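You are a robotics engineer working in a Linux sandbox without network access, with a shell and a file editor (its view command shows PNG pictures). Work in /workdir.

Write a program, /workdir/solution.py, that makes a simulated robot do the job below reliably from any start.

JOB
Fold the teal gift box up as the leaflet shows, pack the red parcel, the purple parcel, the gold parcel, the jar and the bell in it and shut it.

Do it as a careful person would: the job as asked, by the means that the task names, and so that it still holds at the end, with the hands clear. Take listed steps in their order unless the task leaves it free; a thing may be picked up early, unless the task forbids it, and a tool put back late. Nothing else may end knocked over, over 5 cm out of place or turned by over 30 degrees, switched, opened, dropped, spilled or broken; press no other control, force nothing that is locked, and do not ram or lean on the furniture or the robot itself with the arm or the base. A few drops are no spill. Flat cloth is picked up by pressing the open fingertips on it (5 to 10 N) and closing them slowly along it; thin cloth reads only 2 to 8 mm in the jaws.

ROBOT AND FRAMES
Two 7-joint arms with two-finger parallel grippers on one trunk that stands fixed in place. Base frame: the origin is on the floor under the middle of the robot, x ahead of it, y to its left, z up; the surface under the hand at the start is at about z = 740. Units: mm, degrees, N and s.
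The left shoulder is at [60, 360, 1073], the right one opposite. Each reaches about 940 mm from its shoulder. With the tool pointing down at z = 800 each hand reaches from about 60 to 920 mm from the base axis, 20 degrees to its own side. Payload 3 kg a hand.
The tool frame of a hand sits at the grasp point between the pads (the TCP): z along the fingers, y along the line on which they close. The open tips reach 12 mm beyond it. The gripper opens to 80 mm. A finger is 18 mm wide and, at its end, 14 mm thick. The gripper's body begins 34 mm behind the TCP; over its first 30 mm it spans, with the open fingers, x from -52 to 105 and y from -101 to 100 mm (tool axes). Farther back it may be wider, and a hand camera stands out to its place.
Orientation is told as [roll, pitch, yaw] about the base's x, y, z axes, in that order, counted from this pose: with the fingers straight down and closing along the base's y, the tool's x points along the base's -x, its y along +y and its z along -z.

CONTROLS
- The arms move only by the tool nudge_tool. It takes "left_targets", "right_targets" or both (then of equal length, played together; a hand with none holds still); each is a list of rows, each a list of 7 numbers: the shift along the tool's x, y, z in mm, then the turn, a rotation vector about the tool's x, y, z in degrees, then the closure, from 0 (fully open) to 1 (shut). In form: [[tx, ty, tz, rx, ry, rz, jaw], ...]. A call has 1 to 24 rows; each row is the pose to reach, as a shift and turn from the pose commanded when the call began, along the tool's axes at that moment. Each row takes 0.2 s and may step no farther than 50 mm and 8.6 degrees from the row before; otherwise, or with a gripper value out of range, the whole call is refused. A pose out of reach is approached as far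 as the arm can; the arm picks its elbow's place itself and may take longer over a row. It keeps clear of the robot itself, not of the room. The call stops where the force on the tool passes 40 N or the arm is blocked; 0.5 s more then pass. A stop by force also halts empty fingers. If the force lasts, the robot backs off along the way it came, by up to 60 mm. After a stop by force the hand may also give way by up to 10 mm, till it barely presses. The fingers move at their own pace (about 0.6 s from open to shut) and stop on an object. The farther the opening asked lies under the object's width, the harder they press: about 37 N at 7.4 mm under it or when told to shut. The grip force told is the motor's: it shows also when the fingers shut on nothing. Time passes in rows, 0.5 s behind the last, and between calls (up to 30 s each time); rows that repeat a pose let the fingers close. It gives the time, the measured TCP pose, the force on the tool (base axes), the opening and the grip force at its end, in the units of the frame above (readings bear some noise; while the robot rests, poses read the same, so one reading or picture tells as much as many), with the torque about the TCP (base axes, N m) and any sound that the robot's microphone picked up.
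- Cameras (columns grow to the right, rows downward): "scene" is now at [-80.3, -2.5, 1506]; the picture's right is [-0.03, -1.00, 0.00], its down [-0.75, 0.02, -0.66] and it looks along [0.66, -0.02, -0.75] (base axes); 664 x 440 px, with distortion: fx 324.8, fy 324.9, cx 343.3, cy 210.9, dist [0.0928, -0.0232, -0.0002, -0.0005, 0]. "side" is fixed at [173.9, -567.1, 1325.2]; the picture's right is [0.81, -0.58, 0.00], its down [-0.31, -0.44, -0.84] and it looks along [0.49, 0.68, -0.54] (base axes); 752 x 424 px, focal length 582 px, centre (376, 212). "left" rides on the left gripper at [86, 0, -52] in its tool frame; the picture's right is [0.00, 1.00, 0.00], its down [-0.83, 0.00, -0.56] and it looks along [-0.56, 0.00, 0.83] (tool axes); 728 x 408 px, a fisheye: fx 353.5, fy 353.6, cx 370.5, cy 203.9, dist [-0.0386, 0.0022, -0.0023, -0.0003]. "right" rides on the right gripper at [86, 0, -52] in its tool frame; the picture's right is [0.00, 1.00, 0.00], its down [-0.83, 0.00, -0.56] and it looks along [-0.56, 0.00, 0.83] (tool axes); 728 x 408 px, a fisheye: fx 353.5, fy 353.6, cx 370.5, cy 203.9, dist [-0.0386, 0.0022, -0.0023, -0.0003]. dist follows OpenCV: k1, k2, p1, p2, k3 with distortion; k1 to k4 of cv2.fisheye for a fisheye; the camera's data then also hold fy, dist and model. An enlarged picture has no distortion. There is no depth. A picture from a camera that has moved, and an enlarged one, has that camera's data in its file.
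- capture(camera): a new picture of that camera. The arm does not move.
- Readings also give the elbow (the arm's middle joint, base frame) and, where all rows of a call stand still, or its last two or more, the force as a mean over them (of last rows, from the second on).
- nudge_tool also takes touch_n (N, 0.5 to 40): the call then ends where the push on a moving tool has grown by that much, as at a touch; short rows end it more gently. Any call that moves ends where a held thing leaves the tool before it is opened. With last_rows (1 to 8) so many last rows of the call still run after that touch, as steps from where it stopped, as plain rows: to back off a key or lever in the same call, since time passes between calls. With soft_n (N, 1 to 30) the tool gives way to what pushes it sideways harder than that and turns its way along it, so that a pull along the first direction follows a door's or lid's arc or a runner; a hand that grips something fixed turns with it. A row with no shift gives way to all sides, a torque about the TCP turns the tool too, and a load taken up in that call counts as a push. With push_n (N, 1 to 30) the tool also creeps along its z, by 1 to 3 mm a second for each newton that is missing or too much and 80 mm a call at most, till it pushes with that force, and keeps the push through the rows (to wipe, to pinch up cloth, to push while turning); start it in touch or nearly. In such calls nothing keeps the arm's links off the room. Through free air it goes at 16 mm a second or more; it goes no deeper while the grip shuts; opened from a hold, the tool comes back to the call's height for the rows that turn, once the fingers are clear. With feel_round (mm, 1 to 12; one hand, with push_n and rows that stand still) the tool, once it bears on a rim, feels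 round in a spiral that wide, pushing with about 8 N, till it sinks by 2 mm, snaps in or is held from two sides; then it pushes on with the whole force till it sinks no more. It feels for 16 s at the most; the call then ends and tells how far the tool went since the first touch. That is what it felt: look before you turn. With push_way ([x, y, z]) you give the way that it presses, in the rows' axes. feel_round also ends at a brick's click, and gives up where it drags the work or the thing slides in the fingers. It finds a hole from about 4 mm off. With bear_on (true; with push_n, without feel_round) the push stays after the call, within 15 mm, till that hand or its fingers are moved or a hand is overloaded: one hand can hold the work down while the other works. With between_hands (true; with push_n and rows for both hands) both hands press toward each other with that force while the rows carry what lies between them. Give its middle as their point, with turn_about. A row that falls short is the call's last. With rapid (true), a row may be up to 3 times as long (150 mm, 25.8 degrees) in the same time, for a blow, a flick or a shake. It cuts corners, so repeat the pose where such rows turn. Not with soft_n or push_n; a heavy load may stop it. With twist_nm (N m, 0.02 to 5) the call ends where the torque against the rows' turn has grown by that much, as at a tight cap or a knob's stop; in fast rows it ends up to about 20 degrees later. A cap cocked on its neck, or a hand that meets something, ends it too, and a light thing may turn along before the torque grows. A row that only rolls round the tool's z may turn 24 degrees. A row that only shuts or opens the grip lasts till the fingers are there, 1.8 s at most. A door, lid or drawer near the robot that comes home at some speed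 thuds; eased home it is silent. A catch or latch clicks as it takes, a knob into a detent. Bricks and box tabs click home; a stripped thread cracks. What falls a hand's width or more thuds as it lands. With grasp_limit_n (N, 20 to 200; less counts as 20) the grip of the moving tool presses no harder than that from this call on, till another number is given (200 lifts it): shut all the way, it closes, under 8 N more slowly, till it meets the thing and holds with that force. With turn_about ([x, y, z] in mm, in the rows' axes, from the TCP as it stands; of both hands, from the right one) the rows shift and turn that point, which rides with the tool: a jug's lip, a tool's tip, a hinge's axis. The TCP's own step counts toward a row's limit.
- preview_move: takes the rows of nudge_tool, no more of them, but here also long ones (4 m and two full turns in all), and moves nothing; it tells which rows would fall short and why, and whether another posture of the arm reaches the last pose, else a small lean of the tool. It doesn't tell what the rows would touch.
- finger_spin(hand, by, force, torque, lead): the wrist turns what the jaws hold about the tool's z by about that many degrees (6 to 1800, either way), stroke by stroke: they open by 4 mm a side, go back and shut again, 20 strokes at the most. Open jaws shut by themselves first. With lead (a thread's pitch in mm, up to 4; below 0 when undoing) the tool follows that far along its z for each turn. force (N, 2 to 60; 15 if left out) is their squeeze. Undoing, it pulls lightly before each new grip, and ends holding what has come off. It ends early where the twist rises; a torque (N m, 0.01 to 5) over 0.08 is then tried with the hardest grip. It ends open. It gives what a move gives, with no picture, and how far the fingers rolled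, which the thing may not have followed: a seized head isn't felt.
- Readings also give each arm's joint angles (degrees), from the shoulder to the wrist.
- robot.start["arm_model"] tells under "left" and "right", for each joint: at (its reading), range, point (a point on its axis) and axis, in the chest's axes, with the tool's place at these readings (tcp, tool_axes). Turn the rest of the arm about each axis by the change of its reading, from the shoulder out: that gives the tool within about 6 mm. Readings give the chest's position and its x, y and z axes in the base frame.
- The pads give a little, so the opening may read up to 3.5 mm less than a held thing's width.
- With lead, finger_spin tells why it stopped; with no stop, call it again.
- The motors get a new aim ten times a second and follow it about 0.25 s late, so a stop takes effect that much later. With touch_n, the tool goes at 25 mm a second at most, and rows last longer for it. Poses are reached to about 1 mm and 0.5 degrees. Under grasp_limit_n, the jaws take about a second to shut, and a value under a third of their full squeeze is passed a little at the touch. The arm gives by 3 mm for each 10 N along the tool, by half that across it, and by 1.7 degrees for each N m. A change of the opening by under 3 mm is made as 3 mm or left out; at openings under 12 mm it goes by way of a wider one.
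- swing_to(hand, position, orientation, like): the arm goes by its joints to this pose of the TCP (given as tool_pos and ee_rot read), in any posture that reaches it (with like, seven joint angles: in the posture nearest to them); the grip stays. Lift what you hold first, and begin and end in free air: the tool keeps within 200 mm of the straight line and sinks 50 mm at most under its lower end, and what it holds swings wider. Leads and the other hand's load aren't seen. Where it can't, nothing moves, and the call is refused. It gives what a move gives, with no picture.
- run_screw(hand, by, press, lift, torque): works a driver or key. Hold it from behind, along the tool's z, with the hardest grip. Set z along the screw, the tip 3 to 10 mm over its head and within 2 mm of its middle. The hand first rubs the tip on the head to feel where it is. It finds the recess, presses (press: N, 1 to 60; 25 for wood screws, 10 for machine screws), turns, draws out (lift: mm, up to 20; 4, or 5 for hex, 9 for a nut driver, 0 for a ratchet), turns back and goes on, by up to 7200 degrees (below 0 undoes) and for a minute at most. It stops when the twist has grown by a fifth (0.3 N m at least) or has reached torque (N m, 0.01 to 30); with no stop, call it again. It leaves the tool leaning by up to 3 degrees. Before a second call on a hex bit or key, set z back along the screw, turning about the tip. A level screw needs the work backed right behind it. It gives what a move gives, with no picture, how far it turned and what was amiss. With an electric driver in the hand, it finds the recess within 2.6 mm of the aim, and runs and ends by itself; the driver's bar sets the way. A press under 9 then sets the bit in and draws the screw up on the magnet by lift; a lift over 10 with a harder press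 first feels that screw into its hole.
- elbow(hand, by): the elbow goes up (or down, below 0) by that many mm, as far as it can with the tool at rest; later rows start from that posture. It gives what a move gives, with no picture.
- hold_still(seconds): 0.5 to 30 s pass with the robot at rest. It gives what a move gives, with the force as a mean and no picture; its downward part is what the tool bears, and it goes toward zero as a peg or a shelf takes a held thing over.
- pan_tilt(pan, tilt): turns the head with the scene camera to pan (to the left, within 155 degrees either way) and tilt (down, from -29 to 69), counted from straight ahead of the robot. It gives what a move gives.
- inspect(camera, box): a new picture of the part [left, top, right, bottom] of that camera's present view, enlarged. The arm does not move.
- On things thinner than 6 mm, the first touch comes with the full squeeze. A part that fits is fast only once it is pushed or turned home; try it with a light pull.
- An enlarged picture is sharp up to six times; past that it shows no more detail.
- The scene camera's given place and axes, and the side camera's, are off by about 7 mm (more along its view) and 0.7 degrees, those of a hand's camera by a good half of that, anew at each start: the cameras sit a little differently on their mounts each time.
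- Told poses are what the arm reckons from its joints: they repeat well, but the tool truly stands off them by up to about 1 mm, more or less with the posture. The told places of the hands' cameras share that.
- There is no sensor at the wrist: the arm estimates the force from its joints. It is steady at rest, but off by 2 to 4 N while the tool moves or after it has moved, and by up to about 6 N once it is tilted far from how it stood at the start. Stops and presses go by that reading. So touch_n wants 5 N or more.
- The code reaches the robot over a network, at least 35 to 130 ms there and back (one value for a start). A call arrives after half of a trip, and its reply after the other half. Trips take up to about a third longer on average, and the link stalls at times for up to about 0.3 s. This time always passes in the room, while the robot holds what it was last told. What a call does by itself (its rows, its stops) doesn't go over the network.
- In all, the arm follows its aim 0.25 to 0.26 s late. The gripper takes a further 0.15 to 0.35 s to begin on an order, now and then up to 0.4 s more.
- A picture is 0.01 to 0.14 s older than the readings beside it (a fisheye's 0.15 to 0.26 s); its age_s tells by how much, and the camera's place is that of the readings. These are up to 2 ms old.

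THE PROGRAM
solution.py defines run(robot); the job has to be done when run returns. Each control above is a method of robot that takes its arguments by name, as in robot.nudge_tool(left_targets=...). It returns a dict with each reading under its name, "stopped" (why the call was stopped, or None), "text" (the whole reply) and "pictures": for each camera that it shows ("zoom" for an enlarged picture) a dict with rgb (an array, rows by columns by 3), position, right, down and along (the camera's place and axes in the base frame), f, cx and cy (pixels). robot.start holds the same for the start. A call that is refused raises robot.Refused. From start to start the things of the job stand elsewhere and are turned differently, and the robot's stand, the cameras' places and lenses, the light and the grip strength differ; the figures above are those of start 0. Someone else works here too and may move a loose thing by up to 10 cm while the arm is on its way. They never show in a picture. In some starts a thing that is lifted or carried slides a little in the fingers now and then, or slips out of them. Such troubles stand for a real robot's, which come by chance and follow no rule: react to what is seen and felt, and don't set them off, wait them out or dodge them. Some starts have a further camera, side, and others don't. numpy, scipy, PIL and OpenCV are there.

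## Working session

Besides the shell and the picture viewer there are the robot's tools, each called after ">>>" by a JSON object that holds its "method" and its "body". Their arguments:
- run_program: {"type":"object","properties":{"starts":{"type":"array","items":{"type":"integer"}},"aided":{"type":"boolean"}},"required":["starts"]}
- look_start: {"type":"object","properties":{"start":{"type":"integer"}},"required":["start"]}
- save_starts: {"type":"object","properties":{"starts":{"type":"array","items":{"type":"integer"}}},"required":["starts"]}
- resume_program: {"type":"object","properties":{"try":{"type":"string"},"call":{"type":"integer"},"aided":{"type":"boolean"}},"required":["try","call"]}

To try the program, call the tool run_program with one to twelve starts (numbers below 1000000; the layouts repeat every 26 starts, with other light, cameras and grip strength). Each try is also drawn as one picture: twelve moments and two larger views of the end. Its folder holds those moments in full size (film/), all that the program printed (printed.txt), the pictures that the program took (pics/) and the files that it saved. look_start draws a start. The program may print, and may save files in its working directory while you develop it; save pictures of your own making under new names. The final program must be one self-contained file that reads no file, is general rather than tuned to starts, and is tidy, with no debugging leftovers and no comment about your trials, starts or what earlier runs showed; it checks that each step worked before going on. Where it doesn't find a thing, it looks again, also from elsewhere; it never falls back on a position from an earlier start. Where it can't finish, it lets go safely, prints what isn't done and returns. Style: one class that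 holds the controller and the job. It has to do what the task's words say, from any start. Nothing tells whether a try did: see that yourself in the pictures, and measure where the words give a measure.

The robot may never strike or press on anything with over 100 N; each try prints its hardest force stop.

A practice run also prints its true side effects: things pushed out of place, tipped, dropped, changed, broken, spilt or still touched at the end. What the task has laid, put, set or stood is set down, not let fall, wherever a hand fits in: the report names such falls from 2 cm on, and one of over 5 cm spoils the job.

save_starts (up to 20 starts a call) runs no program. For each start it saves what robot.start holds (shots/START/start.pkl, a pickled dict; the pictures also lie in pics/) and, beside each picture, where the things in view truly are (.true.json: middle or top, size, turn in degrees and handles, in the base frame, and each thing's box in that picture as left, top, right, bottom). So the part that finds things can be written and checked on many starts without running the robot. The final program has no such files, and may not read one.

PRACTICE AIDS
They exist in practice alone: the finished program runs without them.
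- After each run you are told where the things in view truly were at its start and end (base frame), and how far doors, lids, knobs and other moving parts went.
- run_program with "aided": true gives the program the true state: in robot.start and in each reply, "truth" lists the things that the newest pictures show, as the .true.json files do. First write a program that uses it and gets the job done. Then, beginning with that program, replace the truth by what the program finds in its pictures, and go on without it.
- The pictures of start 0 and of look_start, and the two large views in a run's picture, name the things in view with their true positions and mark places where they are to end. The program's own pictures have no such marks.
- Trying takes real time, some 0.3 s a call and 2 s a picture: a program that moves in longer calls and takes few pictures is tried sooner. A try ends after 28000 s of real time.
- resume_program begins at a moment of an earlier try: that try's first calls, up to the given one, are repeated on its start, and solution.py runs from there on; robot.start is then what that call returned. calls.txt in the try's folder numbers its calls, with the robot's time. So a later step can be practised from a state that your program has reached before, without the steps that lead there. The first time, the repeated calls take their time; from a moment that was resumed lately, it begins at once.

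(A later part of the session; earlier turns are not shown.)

```bash
cd /workdir; cat src/a_head.py src/b_init.py src/e_move.py
```

```text
"""Fold the teal gift box, pack five presents into it and shut it.

Lengths are in mm and angles in degrees. The box frame has its origin on the table under the
middle of the box's base, u along the front wall, v toward the lid and z up. For the work the
blank is turned so that the lid points away from the robot; u then points to the robot's right.
A waypoint is (TCP position, tool axes, jaw opening) in the base frame.
"""
import re

import cv2
import numpy as np
from scipy.optimize import least_squares, minimize
from scipy.spatial.transform import Rotation

TABLE, TABLE_THICKNESS, LEAFLET_SLOPE = 740.0, 25.0, 0.35
TEAL = np.array([64.0, 143.0, 146.0])
CELL = 4
GRID = np.dstack(np.mgrid[100:1200:CELL, -600:900:CELL, TABLE:TABLE + 1][..., 0]).astype(float)
U, V, Z = np.eye(3)
DOWN = np.diag([-1.0, 1.0, -1.0])
HAND = {-1: 'left', 1: 'right'}
SIDE = {-1: 'left side', 1: 'right side'}
END = {-1: 'front', 1: 'back'}
SHOULDER = {-1: np.array([60.0, 360.0]), 1: np.array([60.0, -360.0])}
PARKED = {-1: np.array([480.0, 540.0, 1050.0]), 1: np.array([480.0, -540.0, 1050.0])}
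TIP, PAD, VERTICAL_REACH, SWIVEL, BATCH, CARRY, IN_THE_WAY = 12, 9, 785, 33, 21, 56, 13
HAND_BODY = [(x, y, z) for y in range(-100, 101, 25) for x, z in ((-19, -35), (19, -35), (-30, -100), (30, -100))]
HAND_BODY += [(x, y, z) for x in (-52, 108) for y in (-15, 15) for z in (-42, -80)]
CORNER_APPROACH = (45, 45), (10, 25), (6, 5), (6, 0)
# How back wall, lid, flap and wings may stand, from open to shut.
LID_STANCES = (40, 0, 60, 52), (44, 34, 60, 52), (64, 44, 60, 54), (87, 72, 80, 88), (87, 93, 86, 88)

SIDE_U, SIDE_HEIGHT, EAR_V = 121.5, 44.5, 71.0
FRONT_V, BACK_V, LID_V, FLAP_V = -74.0, 74.2, 119.3, 257.5
WING_U, WING_WIDTH = 116.4, 34.5

# Each panel: its parent and its outline on the flat blank, anticlockwise, the crease first.
PANELS = {
    'base': (None, [(-121.5, -74), (121.5, -74), (121.5, 74.2), (-121.5, 74.2)]),
    'front wall': ('base', [(121.5, -74), (-121.5, -74), (-121.5, -119), (121.5, -119)]),
    'wall top': ('front wall', [(118, -119), (-118, -119), (-118, -126), (118, -126)]),
    'inner wall': ('wall top', [(117.5, -126), (-117.5, -126), (-116, -168.5), (116, -168.5)]),
    'back wall': ('base', [(-121, 74.2), (121, 74.2), (121, 119.3), (-121, 119.3)]),
    'lid': ('back wall', [(-116.4, 119.3), (116.4, 119.3), (116.4, 257.5), (-116.4, 257.5)]),
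    'flap': ('lid', [(-110.5, 257.5), (110.5, 257.5), (99.5, 294), (-99.5, 294)]),
    'right side': ('base', [(121.5, 71), (121.5, -71), (165.7, -71), (165.7, 71)]),
    'right front ear': ('right side', [(164.5, -71), (124, -71), (124, -128.5), (154, -128.5),
                                       (164.5, -108)]),
    'right back ear': ('right side', [(124, 71), (164.5, 71), (164.5, 105), (154, 124.5),
                                      (124, 124.5)]),
    'right wing': ('lid', [(116.4, 250.5), (116.4, 126), (126, 130.5), (136, 141), (145, 153),
                           (152.5, 167), (152.5, 236)]),
}
PANELS.update({name.replace('right', 'left'): (parent.replace('right', 'left'),
                                               [(-u, v) for u, v in ring[1::-1] + ring[:1:-1]])
               for name, (parent, ring) in PANELS.items() if 'right' in name})


def check(condition, trouble):
    if not condition:
        raise RuntimeError(trouble)


def vec(*parts):
    return np.array(parts, float)


def sin(angle):
    return np.sin(np.radians(angle))


def cos(angle):
    return np.cos(np.radians(angle))


def unit(vectors):
    return vectors / np.linalg.norm(vectors, axis=-1, keepdims=True)


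def turn(axis, angle):
    return Rotation.from_rotvec(np.radians(angle) * np.asarray(axis, float)).as_matrix()


def tool(yaw, lean=0):
    """Tool axes: fingers down, leant about the jaws' line (below 0: camera down), then yawed."""
    return turn(Z, yaw) @ turn(V, lean) @ DOWN


def solid(*rings):
    """Points round a body of revolution, from (radius, height) pairs."""
    return np.array([(r * cos(a), r * sin(a), z) for r, z in rings for a in range(0, 360, 20)])


def raised(waypoint, by):
    return (waypoint[0] + by * Z, *waypoint[1:])


def patch(half_width, near, far, height):
    """Points that cover a level rectangle of the box frame."""
    return np.array([(u, v, height) for u in np.linspace(-half_width, half_width, 15)
                     for v in np.linspace(near, far, int((far - near) / 30) + 2)])


def beyond(value, low, high):
    """How far a value lies outside a range."""
    return abs(value - np.clip(value, low, high))


# Where the box should lie for each stage: the room that it and the hands need, how far in from
# the table's edge, the best x and y, and for points (hand, u, v) how far from that shoulder.
BLANK = patch(152, -170, 296, 0)
FOLDING = dict(zone=np.r_[BLANK, patch(245, -115, 115, 20)],
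               depth=(60, 135), ideal=(490, 190),
               reach={(1, 0, 0): (0, 795), (-1, -105, -123): (225, 900),
                      (1, 90, -150): (385, 900)})
LIDDING = dict(zone=np.r_[patch(135, -90, 296, 0), patch(245, 100, 290, 30)],
               depth=(45, 260), ideal=(490, 180),
               reach={(1, 0, 200): (0, 910), (-1, -400, 200): (0, 762)})
PACKING = dict(zone=np.r_[patch(155, -80, 100, 0), patch(215, 100, 250, 30),
                          patch(120, 200, 290, 170)],
               depth=(80, 260), ideal=(490, 150), reach={(1, 0, 6): (0, 780)})
SHUTTING = dict(zone=np.r_[patch(170, -130, 130, 0), patch(120, 200, 290, 150)],
                depth=(70, 260), ideal=(490, 190),
                reach={(1, 0, 0): (0, 815), (-1, 15, 85): (0, 675)})
# The open box as blocks that a hand keeps clear of: their middles (u, v) and half sizes.
BOX = {'left wall': ((-121.5, 0), (3, 76, 47)), 'right wall': ((121.5, 0), (3, 76, 47)),
       'front wall': ((0, -71), (123, 5, 47)), 'back wall': ((0, 85), (123, 15, 47)),
       'lid': ((0, 165), (142, 65, 165))}
PARCEL = np.array([(x, y, z) for x in (-49, -24, 0, 24, 49) for y in (-23.5, 0, 23.5)
                   for z in (5, 33)])
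# Each present: its shape; its hue, hue range and least saturation; its width where it is held,
# the fingertips' height there and the opening that holds it gently; in the box, the u
# where it comes down, the u to which it pushes, and its final u and v.
PRESENTS = {
    'red parcel': (PARCEL, (0, 22, 0.55), (50, 19, 46), (-72, -72, -72, 6)),
    'purple parcel': (PARCEL, (300, 38, 0.45), (50, 19, 46), (-4, -10, -4, 6)),
    'gold parcel': (PARCEL, (41, 18, 0.56), (50, 19, 46), (65, 35.5, 73, 6)),
    'jar': (solid((18, 2), (19.5, 30), (18, 33)), (108, 48, 0.22), (41, 17, 37), (22, 22, 22, -19)),
    'bell': (solid((19, 2), (18, 9), (14, 19), (4, 33)), (38, 18, 0.55), (12, 26, 3), (22, 22, 22, 30)),
}


class GiftBoxJob:
    """Sees the box and the presents, moves the two arms and does the job."""

    def __init__(self, robot):
        self.robot = robot
        self.state = robot.start
        self.arms = {hand: robot.start['arm_model'][name] for hand, name in HAND.items()}
        self.aim = {hand: self.measured(hand) for hand in HAND}
        self.place = vec(0, 0, 0)
        self.angle = dict.fromkeys(PANELS, 0.0)
        self.support = {}
        self.things = {}
        self.packed = {}
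        self.grasps = []
        self.narrowest = dict.fromkeys(PRESENTS, np.inf)
        self.strength = 20
        self.floor = dict.fromkeys(HAND, 1.0)
        self.overview = self.edge = self.table_end = None
        self.clicks = 0
        self.mount = {camera: np.zeros(6) for camera in ('scene', 'left', 'right')}
        self.tint = dict.fromkeys(self.mount, np.ones(3))
        self.outline = {name: np.array([(u, v, 0) for u, v in ring], float)
                        for name, (_, ring) in PANELS.items()}
        self.rim = self.sample_rim()


    # ------------------------------------------------------------------ moving

    def reading(self, hand, name):
        return np.array(self.state[f'{HAND[hand]}_{name}'], float)

    def opening(self, hand):
        return float(self.reading(hand, 'gripper_width'))

    def squeeze(self, hand):
        return float(self.reading(hand, 'grip_force'))

    def measured(self, hand):
        axes = Rotation.from_euler('xyz', self.reading(hand, 'ee_rot'), degrees=True).as_matrix()
        return self.reading(hand, 'tool_pos'), axes @ DOWN, self.opening(hand)

    def at(self, point, axes, opening, way=U, reach=0, up=0):
        """The waypoint that brings a point of the hand to a point in the box frame.

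        The hand's point lies `up` above the fingertips and `reach` from their middle, along
        whichever of the tool's x and y lies nearer to `way`.
        """
        along = way @ axes[:, :2]
        index = abs(along).argmax()
        offset = np.sign(along[index]) * reach * axes[:, index] + (TIP - up) * axes[:, 2]
        box = turn(Z, self.place[2])
        return vec(*self.place[:2], TABLE) + box @ (point - offset), box @ axes, opening

    @staticmethod
    def tilt_and_yaw(hand, axes):
        """Tool axes as a tilt and a yaw, the yaw counted within that wrist's range."""
        axis = np.cross(axes[:, 2], Z)
        size = np.linalg.norm(axis)
        tilt = axis / max(size, 1e-9) * np.degrees(np.arctan2(size, -axes[2, 2]))
        level = turn(tilt, -1) @ axes @ DOWN
        least = 65 * hand - 175
        yaw = np.degrees(np.arctan2(level[1, 0], level[0, 0]))
        return vec(*tilt[:2], (yaw - least) % 360 + least)

    def between(self, hand, start, end, count):
        """Even steps from one waypoint to another; the jaws get their order at once."""
        ends = [np.r_[position, self.tilt_and_yaw(hand, axes)] for position, axes, _ in (start, end)]
        return [(part[:3], turn((*part[3:5], 0), 1) @ tool(part[5]), end[2])
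                for part in np.linspace(*ends, count + 1)]

    def rows(self, ways, step, swing):
        """The hands' ways, cut into rows that are short enough and played together."""
        rows = {hand: [self.aim[hand]] for hand in ways}
        for ends in zip(*ways.values()):
            count = 1
            for hand, end in zip(ways, ends):
                turns = Rotation.from_matrix([axes for _, axes, _ in
                                              self.between(hand, rows[hand][-1], end, 8)])
                rate = 8 * np.degrees((turns[:-1].inv() * turns[1:]).magnitude().max())
                length = np.linalg.norm(end[0] - rows[hand][-1][0])
                count = max(count, int(max(rate / swing, length / step) + 0.999))
            for hand, end in zip(ways, ends):
                rows[hand] += self.between(hand, rows[hand][-1], end, count)[1:]
        return {hand: row[1:] for hand, row in rows.items()}

    def nudge(self, rows, **options):
        targets = {}
        for hand, row in rows.items():
            origin, frame, _ = self.aim[hand]
            targets[f'{HAND[hand]}_targets'] = [
                np.r_[(position - origin) @ frame,
                      Rotation.from_matrix(frame.T @ axes).as_rotvec(degrees=True),
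                      np.clip(1 - opening / 80, 0, 1)].tolist() for position, axes, opening in row]
        self.state = self.robot.nudge_tool(**targets, **options)
        self.clicks += self.state['text'].count('click')
        self.strength = max(self.strength, *map(self.squeeze, HAND))
        halted = self.state['stopped'] or 'short by' in self.state['text']
        for hand, row in rows.items():
            self.aim[hand] = (*self.measured(hand)[:2], row[-1][2]) if halted else row[-1]

    def move(self, ways, step=40, swing=8.2, holding=False, **options):
        """Take each hand through its waypoints, all at the same pace.

        A stop is a trouble, unless card that was only being pushed has slid off the fingers.
        """
        rows = self.rows(ways, step, swing)
        while any(rows.values()):
            batch = {hand: row[:BATCH] for hand, row in rows.items()}
            self.nudge(batch, **options)
            stop, done = self.state['stopped'], BATCH
            if stop:
                check('left the tool' in stop and not holding, stop)
                done = max(int(re.search(r'\d+|$', stop).group() or 1) - 1, 1)
            else:
                check(all(np.linalg.norm(self.aim[hand][0] - row[-1][0]) < 15
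                          for hand, row in batch.items()), 'a pose is out of reach')
            rows = self.rows({hand: row[done:] for hand, row in rows.items()}, step, swing + 0.2)

    def go(self, hand, *waypoints, **options):
        self.move({hand: waypoints}, **options)

    def lower(self, hand, waypoint):
        """Feel down to a waypoint; tells how far over it the hand has met something.

        The force reading wavers in motion, so a touch counts only if it comes twice at one height.
        """
        met = np.inf
        while True:
            self.nudge(self.rows({hand: [waypoint]}, 3, 8), touch_n=9)
            over, stop = self.aim[hand][0][2] - waypoint[0][2], self.state['stopped']
            check('left the tool' not in (stop or ''), stop)
            if not stop or over < 1 or met - over < 2:
                return max(over, 0)
            met = over

    def wait(self, seconds):
        self.state = self.robot.hold_still(seconds=seconds)

    def rise(self, hand, height):
        position = self.aim[hand][0]
        self.go(hand, raised(self.aim[hand], max(TABLE + height - position[2], 0)))

    def set_elbow(self, hand, swivel=0):
        """Stand an elbow upright or swing it outward by an angle, while the hand stays."""
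        position, axes, _ = self.aim[hand]
        arm, joints = self.arms[hand], self.reading(hand, 'joint angles')

        def misfit(angles):
            frame, shift, points = np.eye(3), vec(*self.state['chest position']), []
            for point, axis, change in zip(arm['point'], arm['axis'], angles - arm['at']):
                points.append(frame @ point + shift)
                frame = frame @ turn(axis, change)
                shift = points[-1] - frame @ point
            line = unit(points[4] - points[0])
            aside = turn(line, hand * swivel) @ unit(np.cross(line, Z))
            return np.r_[frame @ arm['tcp'] + shift - position, (points[3] - points[0]) @ aside / 5,
                         200 * (frame @ np.transpose(arm['tool_axes']) - axes).ravel()]

        way = position[:2] - SHOULDER[hand]
        heading = hand * np.degrees(np.arctan2(way[1], way[0]))
        seed = vec(heading - 1.6 * swivel, 10 + swivel, 2 * swivel, joints[3], -swivel, 55, 0)
        seed[6] = min(range(-200, 120, 20), key=lambda roll: abs(misfit(np.r_[seed[:6], roll])).sum())
        like = least_squares(misfit, seed, bounds=np.transpose(arm['range']), max_nfev=25).x
        if abs(like - joints).max() > 12:
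            orientation = Rotation.from_matrix(axes @ DOWN).as_euler('xyz', degrees=True)
            try:
                self.state = self.robot.swing_to(hand=HAND[hand], position=position.tolist(),
                                                 orientation=orientation.tolist(), like=like.tolist())
            except self.robot.Refused:
                if swivel > 10:
                    self.set_elbow(hand, swivel / 2)

    def park(self, *hands):
        """Take hands up and out of the head camera's view of the table."""
        self.move({hand: [raised(self.aim[hand], max(TABLE + 240 - self.aim[hand][0][2], 0)),
                          (PARKED[hand], tool(0), 80)] for hand in hands})
        for hand in hands:
            self.set_elbow(hand)

    def back_off(self, *hands):
        """Loosen the grips and draw the hands out of the work."""
        for hand in hands:
            position, axes, opening = self.measured(hand)
            if position[2] < TABLE + 280:
                loose = position + 2 * Z, axes, min(opening + 8, 80)
                self.aim[hand] = position, axes, opening
                drawn = (position - 45 * axes[:, 2] + 25 * Z, *loose[1:])
                self.nudge(self.rows({hand: [loose] * 3 + [drawn, raised(drawn, 50)]}, 20, 8))
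                self.aim[hand] = self.measured(hand)

    def attempt(self, step, *arguments):
        """Run a step; if it goes wrong, say so and back off."""
        try:
            step(*arguments)
        except (RuntimeError, self.robot.Refused) as trouble:
            print(f'{step.__name__}: {trouble}')
            self.back_off(*HAND)
            return False
        return True
```

```bash
cd /workdir; cat src/f_find.py src/f_place.py
```

```text
    # ------------------------------------------------------------------ finding the box

    def views(self):
        """The box enlarged by the head camera, and seen by the hands that are near it."""
        views = [self.take('scene', np.vstack(self.panels(self.place)))]
        return views + [self.take(HAND[hand]) for hand in HAND if np.linalg.norm(
            self.aim[hand][0] - vec(*self.place[:2], TABLE)) < 480]

    def find_blank(self):
        """Search the whole table for the flat blank."""
        self.overview = self.balance('scene')
        teal = self.sample(self.overview, self.overview['teal'], GRID)[..., 1] > 0.33
        teal = cv2.morphologyEx(np.uint8(teal), cv2.MORPH_OPEN, np.ones((5, 5), np.uint8))
        check(teal.sum() * CELL ** 2 > 8000, 'the box is not in sight')
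        self.place = np.median(GRID[teal > 0], 0) * (1, 1, 0)
        self.place = self.search_box(self.overview, *(self.around(90, range(yaw, yaw + 90, 15))
                                                      for yaw in (-135, -45, 45, 135)))

    def around(self, distance, turns):
        shifts = range(-distance, distance + 1, 30)
        return [self.place + (x, y, yaw) for x in shifts for y in shifts for yaw in turns]

    def match_box(self, views, creases):
        """Fit the place, then each crease within its range; tells the share of edges found."""
        self.fit(views, [], (16, 12, 8, 5), ignored=creases)
        for name, (low, high) in creases.items():
            def support(angle):
                frames = self.frames(self.place, {**self.angle, name: angle})
                gaps = np.concatenate([self.offsets(view, *self.edges(view, frames)[1:], 3)
                                       for view in views])
                return np.nansum(1 - (gaps / 3) ** 2) - abs(angle - self.angle[name]) / 20

            self.angle[name] = max(np.linspace(low, high, int((high - low) / 4) + 1), key=support)
        found, expected = self.fit(views, list(creases), (5, 4, 3, 3))
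        return found / max(expected, 100)

    def distance(self, place):
        """How far the box is from a place, a degree counting as 3 mm."""
        return np.linalg.norm((self.place - place) * (1, 1, 3))

    def look(self, creases=None):
        """Measure the box's place and some creases anew; tells how far the box has moved."""
        before, angle = self.place, dict(self.angle)
        fits = [(self.match_box(self.views(), creases or {}), self.place, self.angle)]
        if fits[0][0] < 0.45:
            self.place, self.angle, self.overview = before, angle, self.take('scene')
            self.place = self.search_box(self.overview, self.around(120, range(-36, 37, 12)))
            if self.distance(fits[0][1]) > 12:
                fits.append((self.match_box(self.views(), creases or {}), self.place, self.angle))
        share, self.place, self.angle = max(fits, key=lambda fit: fit[0])
        check(share > 0.15, 'the box is not seen well')
        return self.distance(before)

    def confirm(self):
        """Look once more, just before a touch, that the box is still where it was measured."""
        before = self.place
        check(self.look() < 9, 'the box has been moved')
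        self.place = before

    def shift_box(self, along):
        self.place = self.place + along * vec(cos(self.place[2]), sin(self.place[2]), 0)

    def station(self, ways, swivel=0):
        """Bring hands to rest at waypoints, and set their elbows."""
        self.move({hand: [waypoint] * 2 for hand, waypoint in ways.items()})
        for hand in ways:
            self.set_elbow(hand, swivel)

    def hover(self, ways, creases=None, swivel=0):
        """Bring hands to waypoints over the box, and measure it from there."""
        self.station(ways, swivel)
        check(self.look(creases) < 35, 'the box has been moved')

    @staticmethod
    def reachable(hand, point):
        """The nearest point at which that hand can point down with ease."""
        way = point[:2] - SHOULDER[hand]
        return vec(*SHOULDER[hand] + unit(way) * np.clip(np.linalg.norm(way), 350, 750), point[2])

    def calibrate(self):
        """Find the flat blank, and from its edges how the three cameras sit on their mounts."""
        self.park(*HAND)
        self.find_blank()
        middle = np.vstack(self.panels(self.place)).mean(0) + 260 * Z
        views = self.views()[:1]
        self.go(-1, *[(self.reachable(-1, middle), tool(20, 20), 80)] * 2)
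        views.append(self.balance('left'))
        self.move({hand: [(self.reachable(hand, middle + shift), tool(yaw, lean), 80)] * 2
                   for hand, shift, yaw, lean in ((-1, vec(45, 130, 0), -110, 0),
                                                  (1, vec(-30, -270, 0), 80, -8))})
        views += [self.take('left'), self.balance('right')]
        for error in self.mount.values():
            error[:] = 0
        self.fit(views, [], (24, 18, 12, 8, 6, 4, 3, 3), mounts=True)
        for view in views:
            gaps = self.offsets(view, *self.edges(view, self.frames(self.place, self.angle))[1:], 3)
            check((abs(gaps) < 1.5).mean() > 0.38, 'the views of the box disagree')
        check(all(abs(error / (22, 22, 40, 2.5, 2.5, 2.5)).max() < 1
                  for error in self.mount.values()), 'the box has moved meanwhile')

    # ------------------------------------------------------------------ placing the box

    @staticmethod
    def laid_at(zone, places):
        """Points of the box frame as they lie in the room, at each place."""
        return np.array([zone @ turn(Z, yaw).T + vec(x, y, TABLE) for x, y, yaw in places])

    def crowding(self, zone, places, margin=14):
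        """How far each other thing comes within a margin of a zone of the box, at each place."""
        points = self.laid_at(zone, places)
        return {name: np.maximum(margin - self.gap(name, points).min(1), 0)
                for name in self.things if name not in [*BOX, *self.packed]}

    @staticmethod
    def stretch(hand, u, v, places):
        """How far a point of the box is from a shoulder, at each place."""
        x, y, yaw = np.transpose(places)
        return np.hypot(x + u * cos(yaw) - v * sin(yaw) - SHOULDER[hand][0],
                        y + u * sin(yaw) + v * cos(yaw) - SHOULDER[hand][1])

    def handiest(self, grips, *places, v=0):
        """Of some pairs of hand and u, the first that is in easy reach at all these places."""
        return min(grips, key=lambda grip: beyond(self.stretch(*grip, v, places), 335, 765).max())

    def best_place(self, zone, depth, ideal, reach):
        """The place that suits a stage best; the box's own one, if that is nearly as good."""
        xs = self.edge + np.arange(depth[0], depth[1] + 1, 5)
        places = np.array([self.place] + [(x, y, -90) for x in xs for y in range(0, 440, 8)])
        cost = (8 * (beyond(places[:, 0] - self.edge, *depth) + beyond(places[:, 2], -94, -86))
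                + 0.3 * np.linalg.norm(places[:, :2] - ideal, axis=1))
        for point, span in reach.items():
            cost += 8 * beyond(self.stretch(*point, places), *span)
        for name, crowding in self.crowding(zone, places).items():
            cost += 10 * np.minimum(crowding, IN_THE_WAY if name in PRESENTS else np.inf)
        best = places[cost.argmin()]
        return self.place if cost[0] < cost.min() + 45 or self.distance(best) < 14 else best

    def path_to(self, goal, hand, side):
        """Places from the box's own to a goal, bowed so as to keep clear of other things."""
        count = int(max(abs(goal[2] - self.place[2]) / 6, self.distance(goal) / 25)) + 2
        share = np.linspace(0, 1, count + 1)[1:, None]
        zone = self.rim[1][self.rim[3]]

        def cost(path):
            cramp = np.maximum(330 - self.stretch(hand, side * SIDE_U, 0, path), 0)
            brush = sum(self.crowding(zone, path, 20).values())
            overhang = np.maximum(self.edge + 50 - path[:, 0], 0)
            detour = abs(np.diff([self.place, *path], axis=0))
            return (5 * brush + cramp + overhang).sum() + 0.1 * detour.sum()

        return min((self.place + (goal - self.place) * share + sin(180 * share) * (dx, dy, 0)
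                    for dx in range(-120, 61, 30) for dy in range(-60, 91, 30)), key=cost)

    def drag(self, hand, side, goal):
        """Hold the blank by a raised side and take it to a place."""
        def pose(out, height, opening):
            return self.at(vec(side * (SIDE_U + out), 0, height), tool(90 * hand), opening)

        angle = self.hover_side(hand, side)
        check(angle > 36, f'the {SIDE[side]} lies too flat')
        middle = SIDE_HEIGHT * cos(angle) / 2 - 4
        self.go(hand, pose(middle, 55, 64))
        self.confirm()
        self.go(hand, pose(middle, 36, 64), pose(middle, 14, 64))
        self.go(hand, *[pose(middle * share, height, 0) for share, height in (
            (0.8, 14), (0.6, 14), (0.4, 17), (0.2, 21), (0, 25), (0, 28))])
        check(1.2 < self.opening(hand) < 7, 'the side is not in the grip')
        waypoints = []
        for self.place in self.path_to(goal, hand, side):
            waypoints.append(pose(0, 31, 0))
        self.go(hand, *waypoints, pose(0, 27, 0), pose(0, 25, 0), step=25, holding=True)
        self.go(hand, pose(0, 25, 40), pose(0, 25, 40), pose(0, 100, 40))
        self.shift_box(-5 * side * (angle < 75))

    def at_front(self, hand, height, opening):
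        return self.at(vec(60 * hand, FRONT_V + 3.4, height), tool(90 + 90 * hand, -8), opening)

    def take_tray(self, hand, height):
        """Grip the tray by its locked front wall, with the fingertips at a height."""
        opening = 21 if self.packed else 30
        self.hover({hand: self.at_front(hand, 110, opening)})
        self.go(hand, self.at_front(hand, 55, opening))
        self.confirm()
        self.go(hand, self.at_front(hand, height + 2, opening), *[self.at_front(hand, height, 0)] * 3)
        check(7 < self.opening(hand) < 12, 'the front wall is not in the grip')

    def slide(self, hand, goal):
        """Hold the tray by its front wall and take it to a place."""
        self.take_tray(hand, 26)
        self.place = goal
        self.go(hand, self.at_front(hand, 27, 0), self.at_front(hand, 26, 0), step=16, swing=3, holding=True)
        self.go(hand, *[self.at_front(hand, height, 21) for height in (25.5, 25.5, 25.5, 85)])

    def settle(self, stage):
        """See where everything stands now, and make the box lie well for a stage."""
        movable = list(PRESENTS)
        for _ in range(9):
            self.park(*HAND)
            sides = {side: name for side, name in SIDE.items() if self.angle[name] > 36}
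            self.look({name: (36, 84) for name in sides.values() if self.angle[name] < 80})
            self.search_presents()
            goal = self.best_place(**stage)
            crowding = self.crowding(stage['zone'], [goal])
            name = next((name for name in movable if crowding.get(name, 0) > IN_THE_WAY), None)
            if not sides or (goal is self.place and not name):
                return
            if name:
                movable.remove(name)
                self.set_aside(name, *self.fetch(name), stage['zone'], goal)
            elif self.clicks:
                hand, _ = self.handiest([(1, 60), (-1, -60)], self.place, goal, v=FRONT_V)
                self.slide(hand, goal)
            else:
                grips = [(way * side, side * SIDE_U) for way in (1, -1) for side in sides]
                hand, u = self.handiest(grips, self.place, goal)
                self.drag(hand, np.sign(u), goal)
        check(False, 'the box does not stay in its place')
```

```bash
cd /workdir; cat src/d_table.py src/g_sides.py src/z_run.py
```

```text
    # ------------------------------------------------------------------ seeing the table

    def survey(self):
        """From the overview: the table's front edge, its right end and what stands in the way."""
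        xs, ys = GRID[:, 0, 0], GRID[0, :, 1]
        colour = self.sample(self.overview, self.overview['colour'], GRID)
        warmth = np.log((colour[..., 0] + 8) / (colour[..., 2] + 8))
        light = colour.mean(-1)
        near = abs(ys - self.place[1]) < 330
        beside = (abs(xs - self.place[0]) < 150)[:, None] & near & (warmth > 0.1)
        warmth -= np.median(warmth[beside])
        light /= np.median(light[beside])
        wood = (warmth > -0.18) & (light > 0.8)
        lower_rim = xs[(wood[:, near].mean(1) > 0.3).argmax()] - CELL / 2
        eye = self.camera(self.overview)[0]
        self.edge = lower_rim + (lower_rim - eye[0]) * TABLE_THICKNESS / (eye[2] - TABLE)
        top = abs(xs - self.edge - 250) < 240
        grey = (np.median(warmth[top], 0) < -0.18) | (np.median(light[top], 0) < 0.4)
        self.table_end = ys[grey & (ys < self.place[1] - 300)].max(initial=ys[0])
        leftmost = max(panel[:, 1].max() for panel in self.panels(self.place))
        taken = ((warmth < -0.15) | (light < 0.5))[abs(xs - self.edge - 170) < 150].sum(0) * CELL > 16
        free = ys[taken & (ys > leftmost + 25)].min(initial=leftmost + 165) - 15
        self.things['left side'] = vec(self.edge, free + 500, 0), vec(900, 500, 60), 0
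        paper = (warmth < -0.2) & (light > 0.8) & (self.sample(
            self.overview, self.overview['teal'], GRID)[..., 1] < 0.2)
        paper &= (abs(xs - self.edge - 450) < 150)[:, None] & (ys > self.table_end + 30)
        paper = cv2.morphologyEx(np.uint8(paper), cv2.MORPH_OPEN, np.ones((3, 3), np.uint8))
        labels = cv2.connectedComponents(paper)[1]
        ahead = labels[:, near][paper[:, near] > 0]
        if ahead.size:
            sheet = np.float32(GRID[labels == np.bincount(ahead).argmax(), :2])
            hull = cv2.approxPolyDP(cv2.convexHull(sheet), 6, True)[:, 0]
            start, end = min(zip(hull, np.roll(hull, -1, 0)), key=lambda e: e[1][1] - e[0][1])
            yaw = np.degrees(np.arctan2(end[0] - start[0], start[1] - end[1]))
            middle = (start + end) / 2 + 200 * vec(cos(yaw), sin(yaw))
            half = vec(203, np.linalg.norm(end - start) / 2 + 5, 270)
            self.things['leaflet'] = vec(*middle, yaw), half, LEAFLET_SLOPE

    def gap(self, name, points):
        """How far each point keeps from a thing that stands on the table."""
        place, half, slope = self.things[name]
        local = (points - vec(*place[:2], TABLE)) @ turn(Z, place[2])
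        local[..., 0] -= slope * local[..., 2]
        return (abs(local) - half).max(-1)

    def clearance(self, points, but=()):
        return np.min([self.gap(name, points) for name in self.things if name not in but], 0)

    @staticmethod
    def likeness(view, name):
        """For each pixel, 1 where it has a present's colour, 0 on a glint and -1 elsewhere."""
        hue, hue_range, least = PRESENTS[name][1]
        image = cv2.GaussianBlur(view['colour'], (0, 0), 0.7)
        tone, saturation, _ = np.moveaxis(cv2.cvtColor(image + 3, cv2.COLOR_RGB2HSV), -1, 0)
        off = abs((tone - hue + 180) % 360 - 180)
        match = np.minimum((saturation - least) * 12, (hue_range - off) / 4)
        return np.where((image.max(-1) > 240) & (match < 0), 0, np.clip(match, -1, 1))

    @staticmethod
    def body(name, place, lift=0):
        return PRESENTS[name][0] @ turn(Z, place[2]).T + vec(*place[:2], TABLE + lift)

    def match_present(self, name, view, gain, guesses, lift=0):
        """Where a present covers the most of its colour, and the share of it that is seen."""
        distance = np.linalg.norm(vec(*guesses[0][:2], TABLE) - view['position'])
        soft = cv2.GaussianBlur(gain, (0, 0), 2 * view['f'] / distance)

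        def score(place):
            return self.cover(view, soft, [self.body(name, place, lift)])

        place = self.climb(score, self.climb(score, max(guesses, key=score), (8, 8, 12)), (2, 2, 3))
        seen, full = (self.cover(view, image, [self.body(name, place, lift)])
                      for image in (gain > 0, np.ones_like(gain)))
        return place, seen / max(full, 1)

    def search_present(self, name, view, region):
        """The likeliest place of a present in a region of the table, or None."""
        gain = self.likeness(view, name)
        if name == 'bell' and 'gold parcel' in self.things:
            hull = self.project(view, self.body('gold parcel', self.things['gold parcel'][0], 2))
            cv2.fillConvexPoly(gain, cv2.convexHull(np.int32(hull)), -1)
        size = int(PRESENTS[name][0][:, 0].max() * 1.6 / CELL) | 1
        plan = cv2.blur(np.maximum(self.sample(view, gain, GRID + 20 * Z), 0), (size, size))
        x, y, _ = GRID[np.unravel_index((plan * region).argmax(), plan.shape)]
        place, share = self.match_present(name, view, gain,
                                          [vec(x, y, yaw) for yaw in range(0, 180, 15)])
        return place if share > 0.4 else None

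    def note_present(self, name, place):
        self.things[name] = place, abs(PRESENTS[name][0]).max(0), 0


    # ------------------------------------------------------------------ the sides

    def rock(self, hand, side):
        """Give a flat side its first bend: squeeze it from edge to base and tip the hand."""
        def pose(height, span, tip, opening=None):
            return self.at(vec(side * (SIDE_U - 10), 0, height), turn(V, -side * tip) @ tool(90 * hand),
                           opening or span, -side * U, span / 2 + PAD)

        def tip_height(reach):
            position, axes, _ = self.measured(hand)
            return position[2] + TIP * axes[2, 2] + reach * abs(axes[2, 1]) - TABLE

        self.go(hand, pose(30, 51, -2))
        self.confirm()
        self.go(hand, *[pose(height, 51, -2) for height in (12, 7, 5, 3.5, 2, 0, -2)])
        touch = tip_height(51 / 2 + PAD)
        check(1 < touch < 6.5, 'the fingers do not rest on the blank')
        pressed = touch - 24 / np.clip(self.reading(hand, 'wrist_force')[2] / (touch + 2), 1.8, 3)
        self.go(hand, *[pose(touch + 0.3, span, -2, order)
                        for span, order in ((51, 51), (47.5, 44), (44, 44))])
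        self.go(hand, pose(pressed, 44, -2), pose(pressed, 44, -2, 40.8), step=4)
        order = 40.8
        while self.squeeze(hand) < 14 and order > 35:
            order -= 3.2
            self.go(hand, pose(pressed, 44, -2, order))
        check(self.squeeze(hand) > 7, "the side's edge is not between the fingers")
        self.floor[hand] = tip_height(-self.opening(hand) / 2)
        self.go(hand, pose(pressed, self.opening(hand) + 1, 31, order), swing=2.5)
        span, held = self.opening(hand), self.squeeze(hand) > 3
        self.wait(2)
        self.go(hand, pose(touch, span, 31, order), pose(touch + 2, span + 4, 31, 54),
                pose(touch + 2, 54, 31), pose(touch + 8, 54, 0))
        self.shift_box(-8 * side)
        check(held, "the side's edge has slipped off the finger")

    def prise(self, hand, side):
        """Pinch a slightly bent side by its edge and turn it up."""
        ahead = max(self.angle[SIDE[side]] - 17, 0)

        def pose(out, height, tip, span, opening, share=1.0, reach=0.5):
            bend = turn(V, -side * ahead * share)
            return self.at(side * SIDE_U * U + bend @ vec(side * out, 0, height),
                           bend @ turn(V, -side * tip) @ tool(90 * hand), opening, side * U, span * reach)

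        low = self.floor[hand] + 2.2
        self.go(hand, pose(58, low + 30, -10, 54, 54))
        self.confirm()
        self.go(hand, pose(58, low + 10, -10, 54, 54), pose(56, low + 5, -10, 44, 28),
                *[pose(out, low + up, -10, 28, 28)
                  for out, up in ((54, 2), (51, 0.5), (47, 0), (43, 0), (40, 0))])
        self.go(hand, *[pose(40, low, -10, span, 0) for span in (26, 23, 22, 20)])
        self.go(hand, *[pose(out, low + up, tip, span, 0, 1 - up / 30) for out, up, tip, span in (
            (40, 4, -10, 16), (40, 9, -10, 13), (40, 15, -10, 10), (38, 21, -8, 8), (36, 26, -4, 6),
            (33, 30, 0, 6))], holding=True)
        check(self.opening(hand) > 1, 'the side has slipped out')
        tip = np.clip((self.opening(hand) - 2.6) * 11, 0, 40)
        self.go(hand, pose(18, 41, tip, 5, 0, 0), step=4, swing=4, holding=True)
        self.wait(1)
        self.go(hand, pose(16, 42, tip, 0, 64, 0), pose(20, 44, tip / 2, 0, 64, 0),
                pose(22, 46, 0, 0, 64, 0))
        self.shift_box(18 * side)
        self.angle[SIDE[side]] = 58

    def hover_side(self, hand, side):
        """Bring a hand over a side; tells the side's angle."""
        name = SIDE[side]
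        self.hover({hand: self.at(vec(side * 135, 0, 105), tool(90 * hand), 54)},
                   {name: (0, max(self.angle[name] + 10, 72))}, SWIVEL)
        return self.angle[name]

    def lift_side(self, side):
        """Bend a side up far enough to be held; the first one is bent where the blank lies."""
        self.settle(FOLDING)
        hand = min((side, -side), key=lambda hand: beyond(
            self.stretch(hand, side * vec(10, SIDE_U), 0, self.place), 350, 785).max())
        rocked = False
        for _ in range(6):
            angle = self.hover_side(hand, side)
            if angle > 38:
                return
            if angle > (9 if rocked else 17):
                rocked = False
                self.attempt(self.prise, hand, side)
            else:
                rocked = self.attempt(self.rock, hand, side)
        check(False, f'the {SIDE[side]} does not come up')

    def hold_down(self, hand, u, v, opening=50, depth=7):
        """Press the blank on the table with both fingertips."""
        def pose(height):
            return self.at(vec(u, v, height), tool(90 + 90 * hand, -10), opening, hand * U, 8)

        self.go(hand, pose(100), pose(55))
        self.confirm()
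        self.go(hand, *map(pose, (25, 9, 5, 3, 3 - depth / 2, 3 - depth)))
        sunk = self.measured(hand)[0][2] - self.aim[hand][0][2]
        check(3 < sunk < 14, 'the hand does not rest on the base')
        self.confirm()

    def sideways(self, side, v):
        """Tool axes for work on a side, leant where it lies close to the shoulder or far from it."""
        stretch = self.stretch(side, side * 105, v, self.place)
        return turn(U, np.interp(stretch, (240, 315, 775, 835), (-30, 0, 0, 15))) @ tool(90)

    def push_side(self, side, top, dwell):
        """Push a raised side over with the back of the shut fingers, so that it stays upright."""
        def pose(angle, out=0):
            bite = 2 + max(angle - 135, 0) / 10 - out
            length = SIDE_HEIGHT - 9 * (angle >= 90)
            across = length * cos(angle) + 1.5 * sin(angle) - bite * sin(max(angle, 90))
            height = 1.5 + length * sin(angle) - 1.5 * cos(angle) + bite * cos(max(angle, 90))
            point = vec(side * (SIDE_U + across), -20 + 60 * axes[1, 2], height - 9 * (angle < 90))
            return self.at(point, axes, 0, -side * U, 13 if angle < 90 else 10)

        axes = self.sideways(side, -100)
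        start, end = min(self.angle[SIDE[side]], 84), min(top, 136)
        self.go(side, raised(pose(start, 16), 70), pose(start, 16), pose(start, 5),
                *map(pose, np.linspace(start, end, int(end - start) // 8 + 2)))
        if top > 141:
            self.go(side, *map(pose, np.linspace(141, top, 4)))
        self.wait(dwell)
        self.go(side, *[pose(angle) for angle in (140, 120, 102) if angle < top], pose(92, 3),
                pose(90, 14), raised(pose(90, 14), 70))
        self.angle[SIDE[side]] = 90

    def fold_ear(self, side, end, top=160):
        """Sweep an ear round with one finger and squeeze it against the side with the other."""
        def pose(angle, opening, out=0, wall=87):
            outward = vec(side * sin(wall), 0, -cos(wall))
            along = end * V * cos(angle) - outward * sin(angle)
            normal = outward * cos(angle) + end * V * sin(angle)
            length = 43 if angle < 90 else 34 + max(angle - 120, 0) / 8
            u, v, _ = (vec(side * (SIDE_U + 32 * cos(wall) + 10 * (angle < 90)), end * (EAR_V + 9), 0)
                       + length * along + (1.5 + out) * normal)
            return self.at(vec(u, v, 24), self.sideways(side, end * 123), opening, -side * U, opening / 2)

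        self.go(side, raised(pose(-60, 56, 9), 70), pose(-60, 56, 9),
                *[pose(angle, 56) for angle in (-48, -36, -24, -12, 0, 12, 25, 40, 55, 70, 85, 100, 115)])
        self.go(side, pose(125, 42, wall=88), pose(135, 42, wall=88), pose(145, 28, wall=89),
                pose(top - 5, 28, wall=90), pose(top, 3.2 - 38 * sin(top) / cos(top), wall=90))
        self.wait(1.5)
        self.go(side, pose(145, 40, wall=88), pose(130, 56), pose(115, 56), pose(100, 56, 2),
                pose(91, 56, 8), raised(pose(91, 56, 8), 60))
        self.angle[f'{HAND[side]} {END[end]} ear'] = 89

    def fold_side(self, side):
        """Stand one side up and turn its ears in, while the other hand holds the blank down."""
        wall = SIDE[side]
        ears = {end: f'{HAND[side]} {END[end]} ear' for end in (-side, side)}

        def hover():
            creases = {wall: (25, 100)}
            if self.angle[wall] > 70:
                creases.update(dict.fromkeys(ears.values(), (-60, 100)))
            self.hover({side: self.at(vec(side * 175, 10, 120), tool(90), 0),
                        -side: self.at(vec(-side * 75, 10, 110), tool(90 - 90 * side, -10), 50)},
                       creases, SWIVEL)

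        if self.angle[wall] < 38:
            self.lift_side(side)
        self.settle(FOLDING)
        hover()
        check(self.angle[wall] > 36, f'the {wall} lies too flat')
        self.hold_down(-side, -side * 62, 16)
        if self.angle[wall] < 86 and all(self.angle[ear] < 45 for ear in ears.values()):
            self.push_side(side, 158, 8)
        for end, ear in ears.items():
            if self.angle[ear] < 83:
                self.fold_ear(side, end)
        self.push_side(side, 102, 0.5)
        self.rise(-side, 110)
        hover()
        check(self.angle[wall] > 82 and all(self.angle[ear] > 82 for ear in ears.values()),
              f'the {wall} or one of its ears has sprung back')

    # ------------------------------------------------------------------ the job

    def prepare(self):
        self.calibrate()
        self.survey()

    def run(self):
        steps = [('find the blank', 4, self.prepare),
                 ('raise the left side', 3, self.lift_side, -1),
                 ('raise the right side', 3, self.lift_side, 1),
                 ('fold the right side and its ears', 4, self.fold_side, 1),
                 ('fold the left side and its ears', 4, self.fold_side, -1),
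                 ('fold and lock the front wall', 4, self.fold_front),
                 ('fold the back wall, flap and wings', 4, self.fold_lid),
                 ('pack the presents', 12, self.pack_presents),
                 ('shut the box', 6, self.shut)]
        while steps and any(self.attempt(*steps[0][2:]) for _ in range(steps[0][1])):
            steps.pop(0)
        self.attempt(self.park, *HAND)
        print('Not done: ' + '; '.join(step[0] for step in steps) if steps else 'Done.')


def run(robot):
    GiftBoxJob(robot).run()
```

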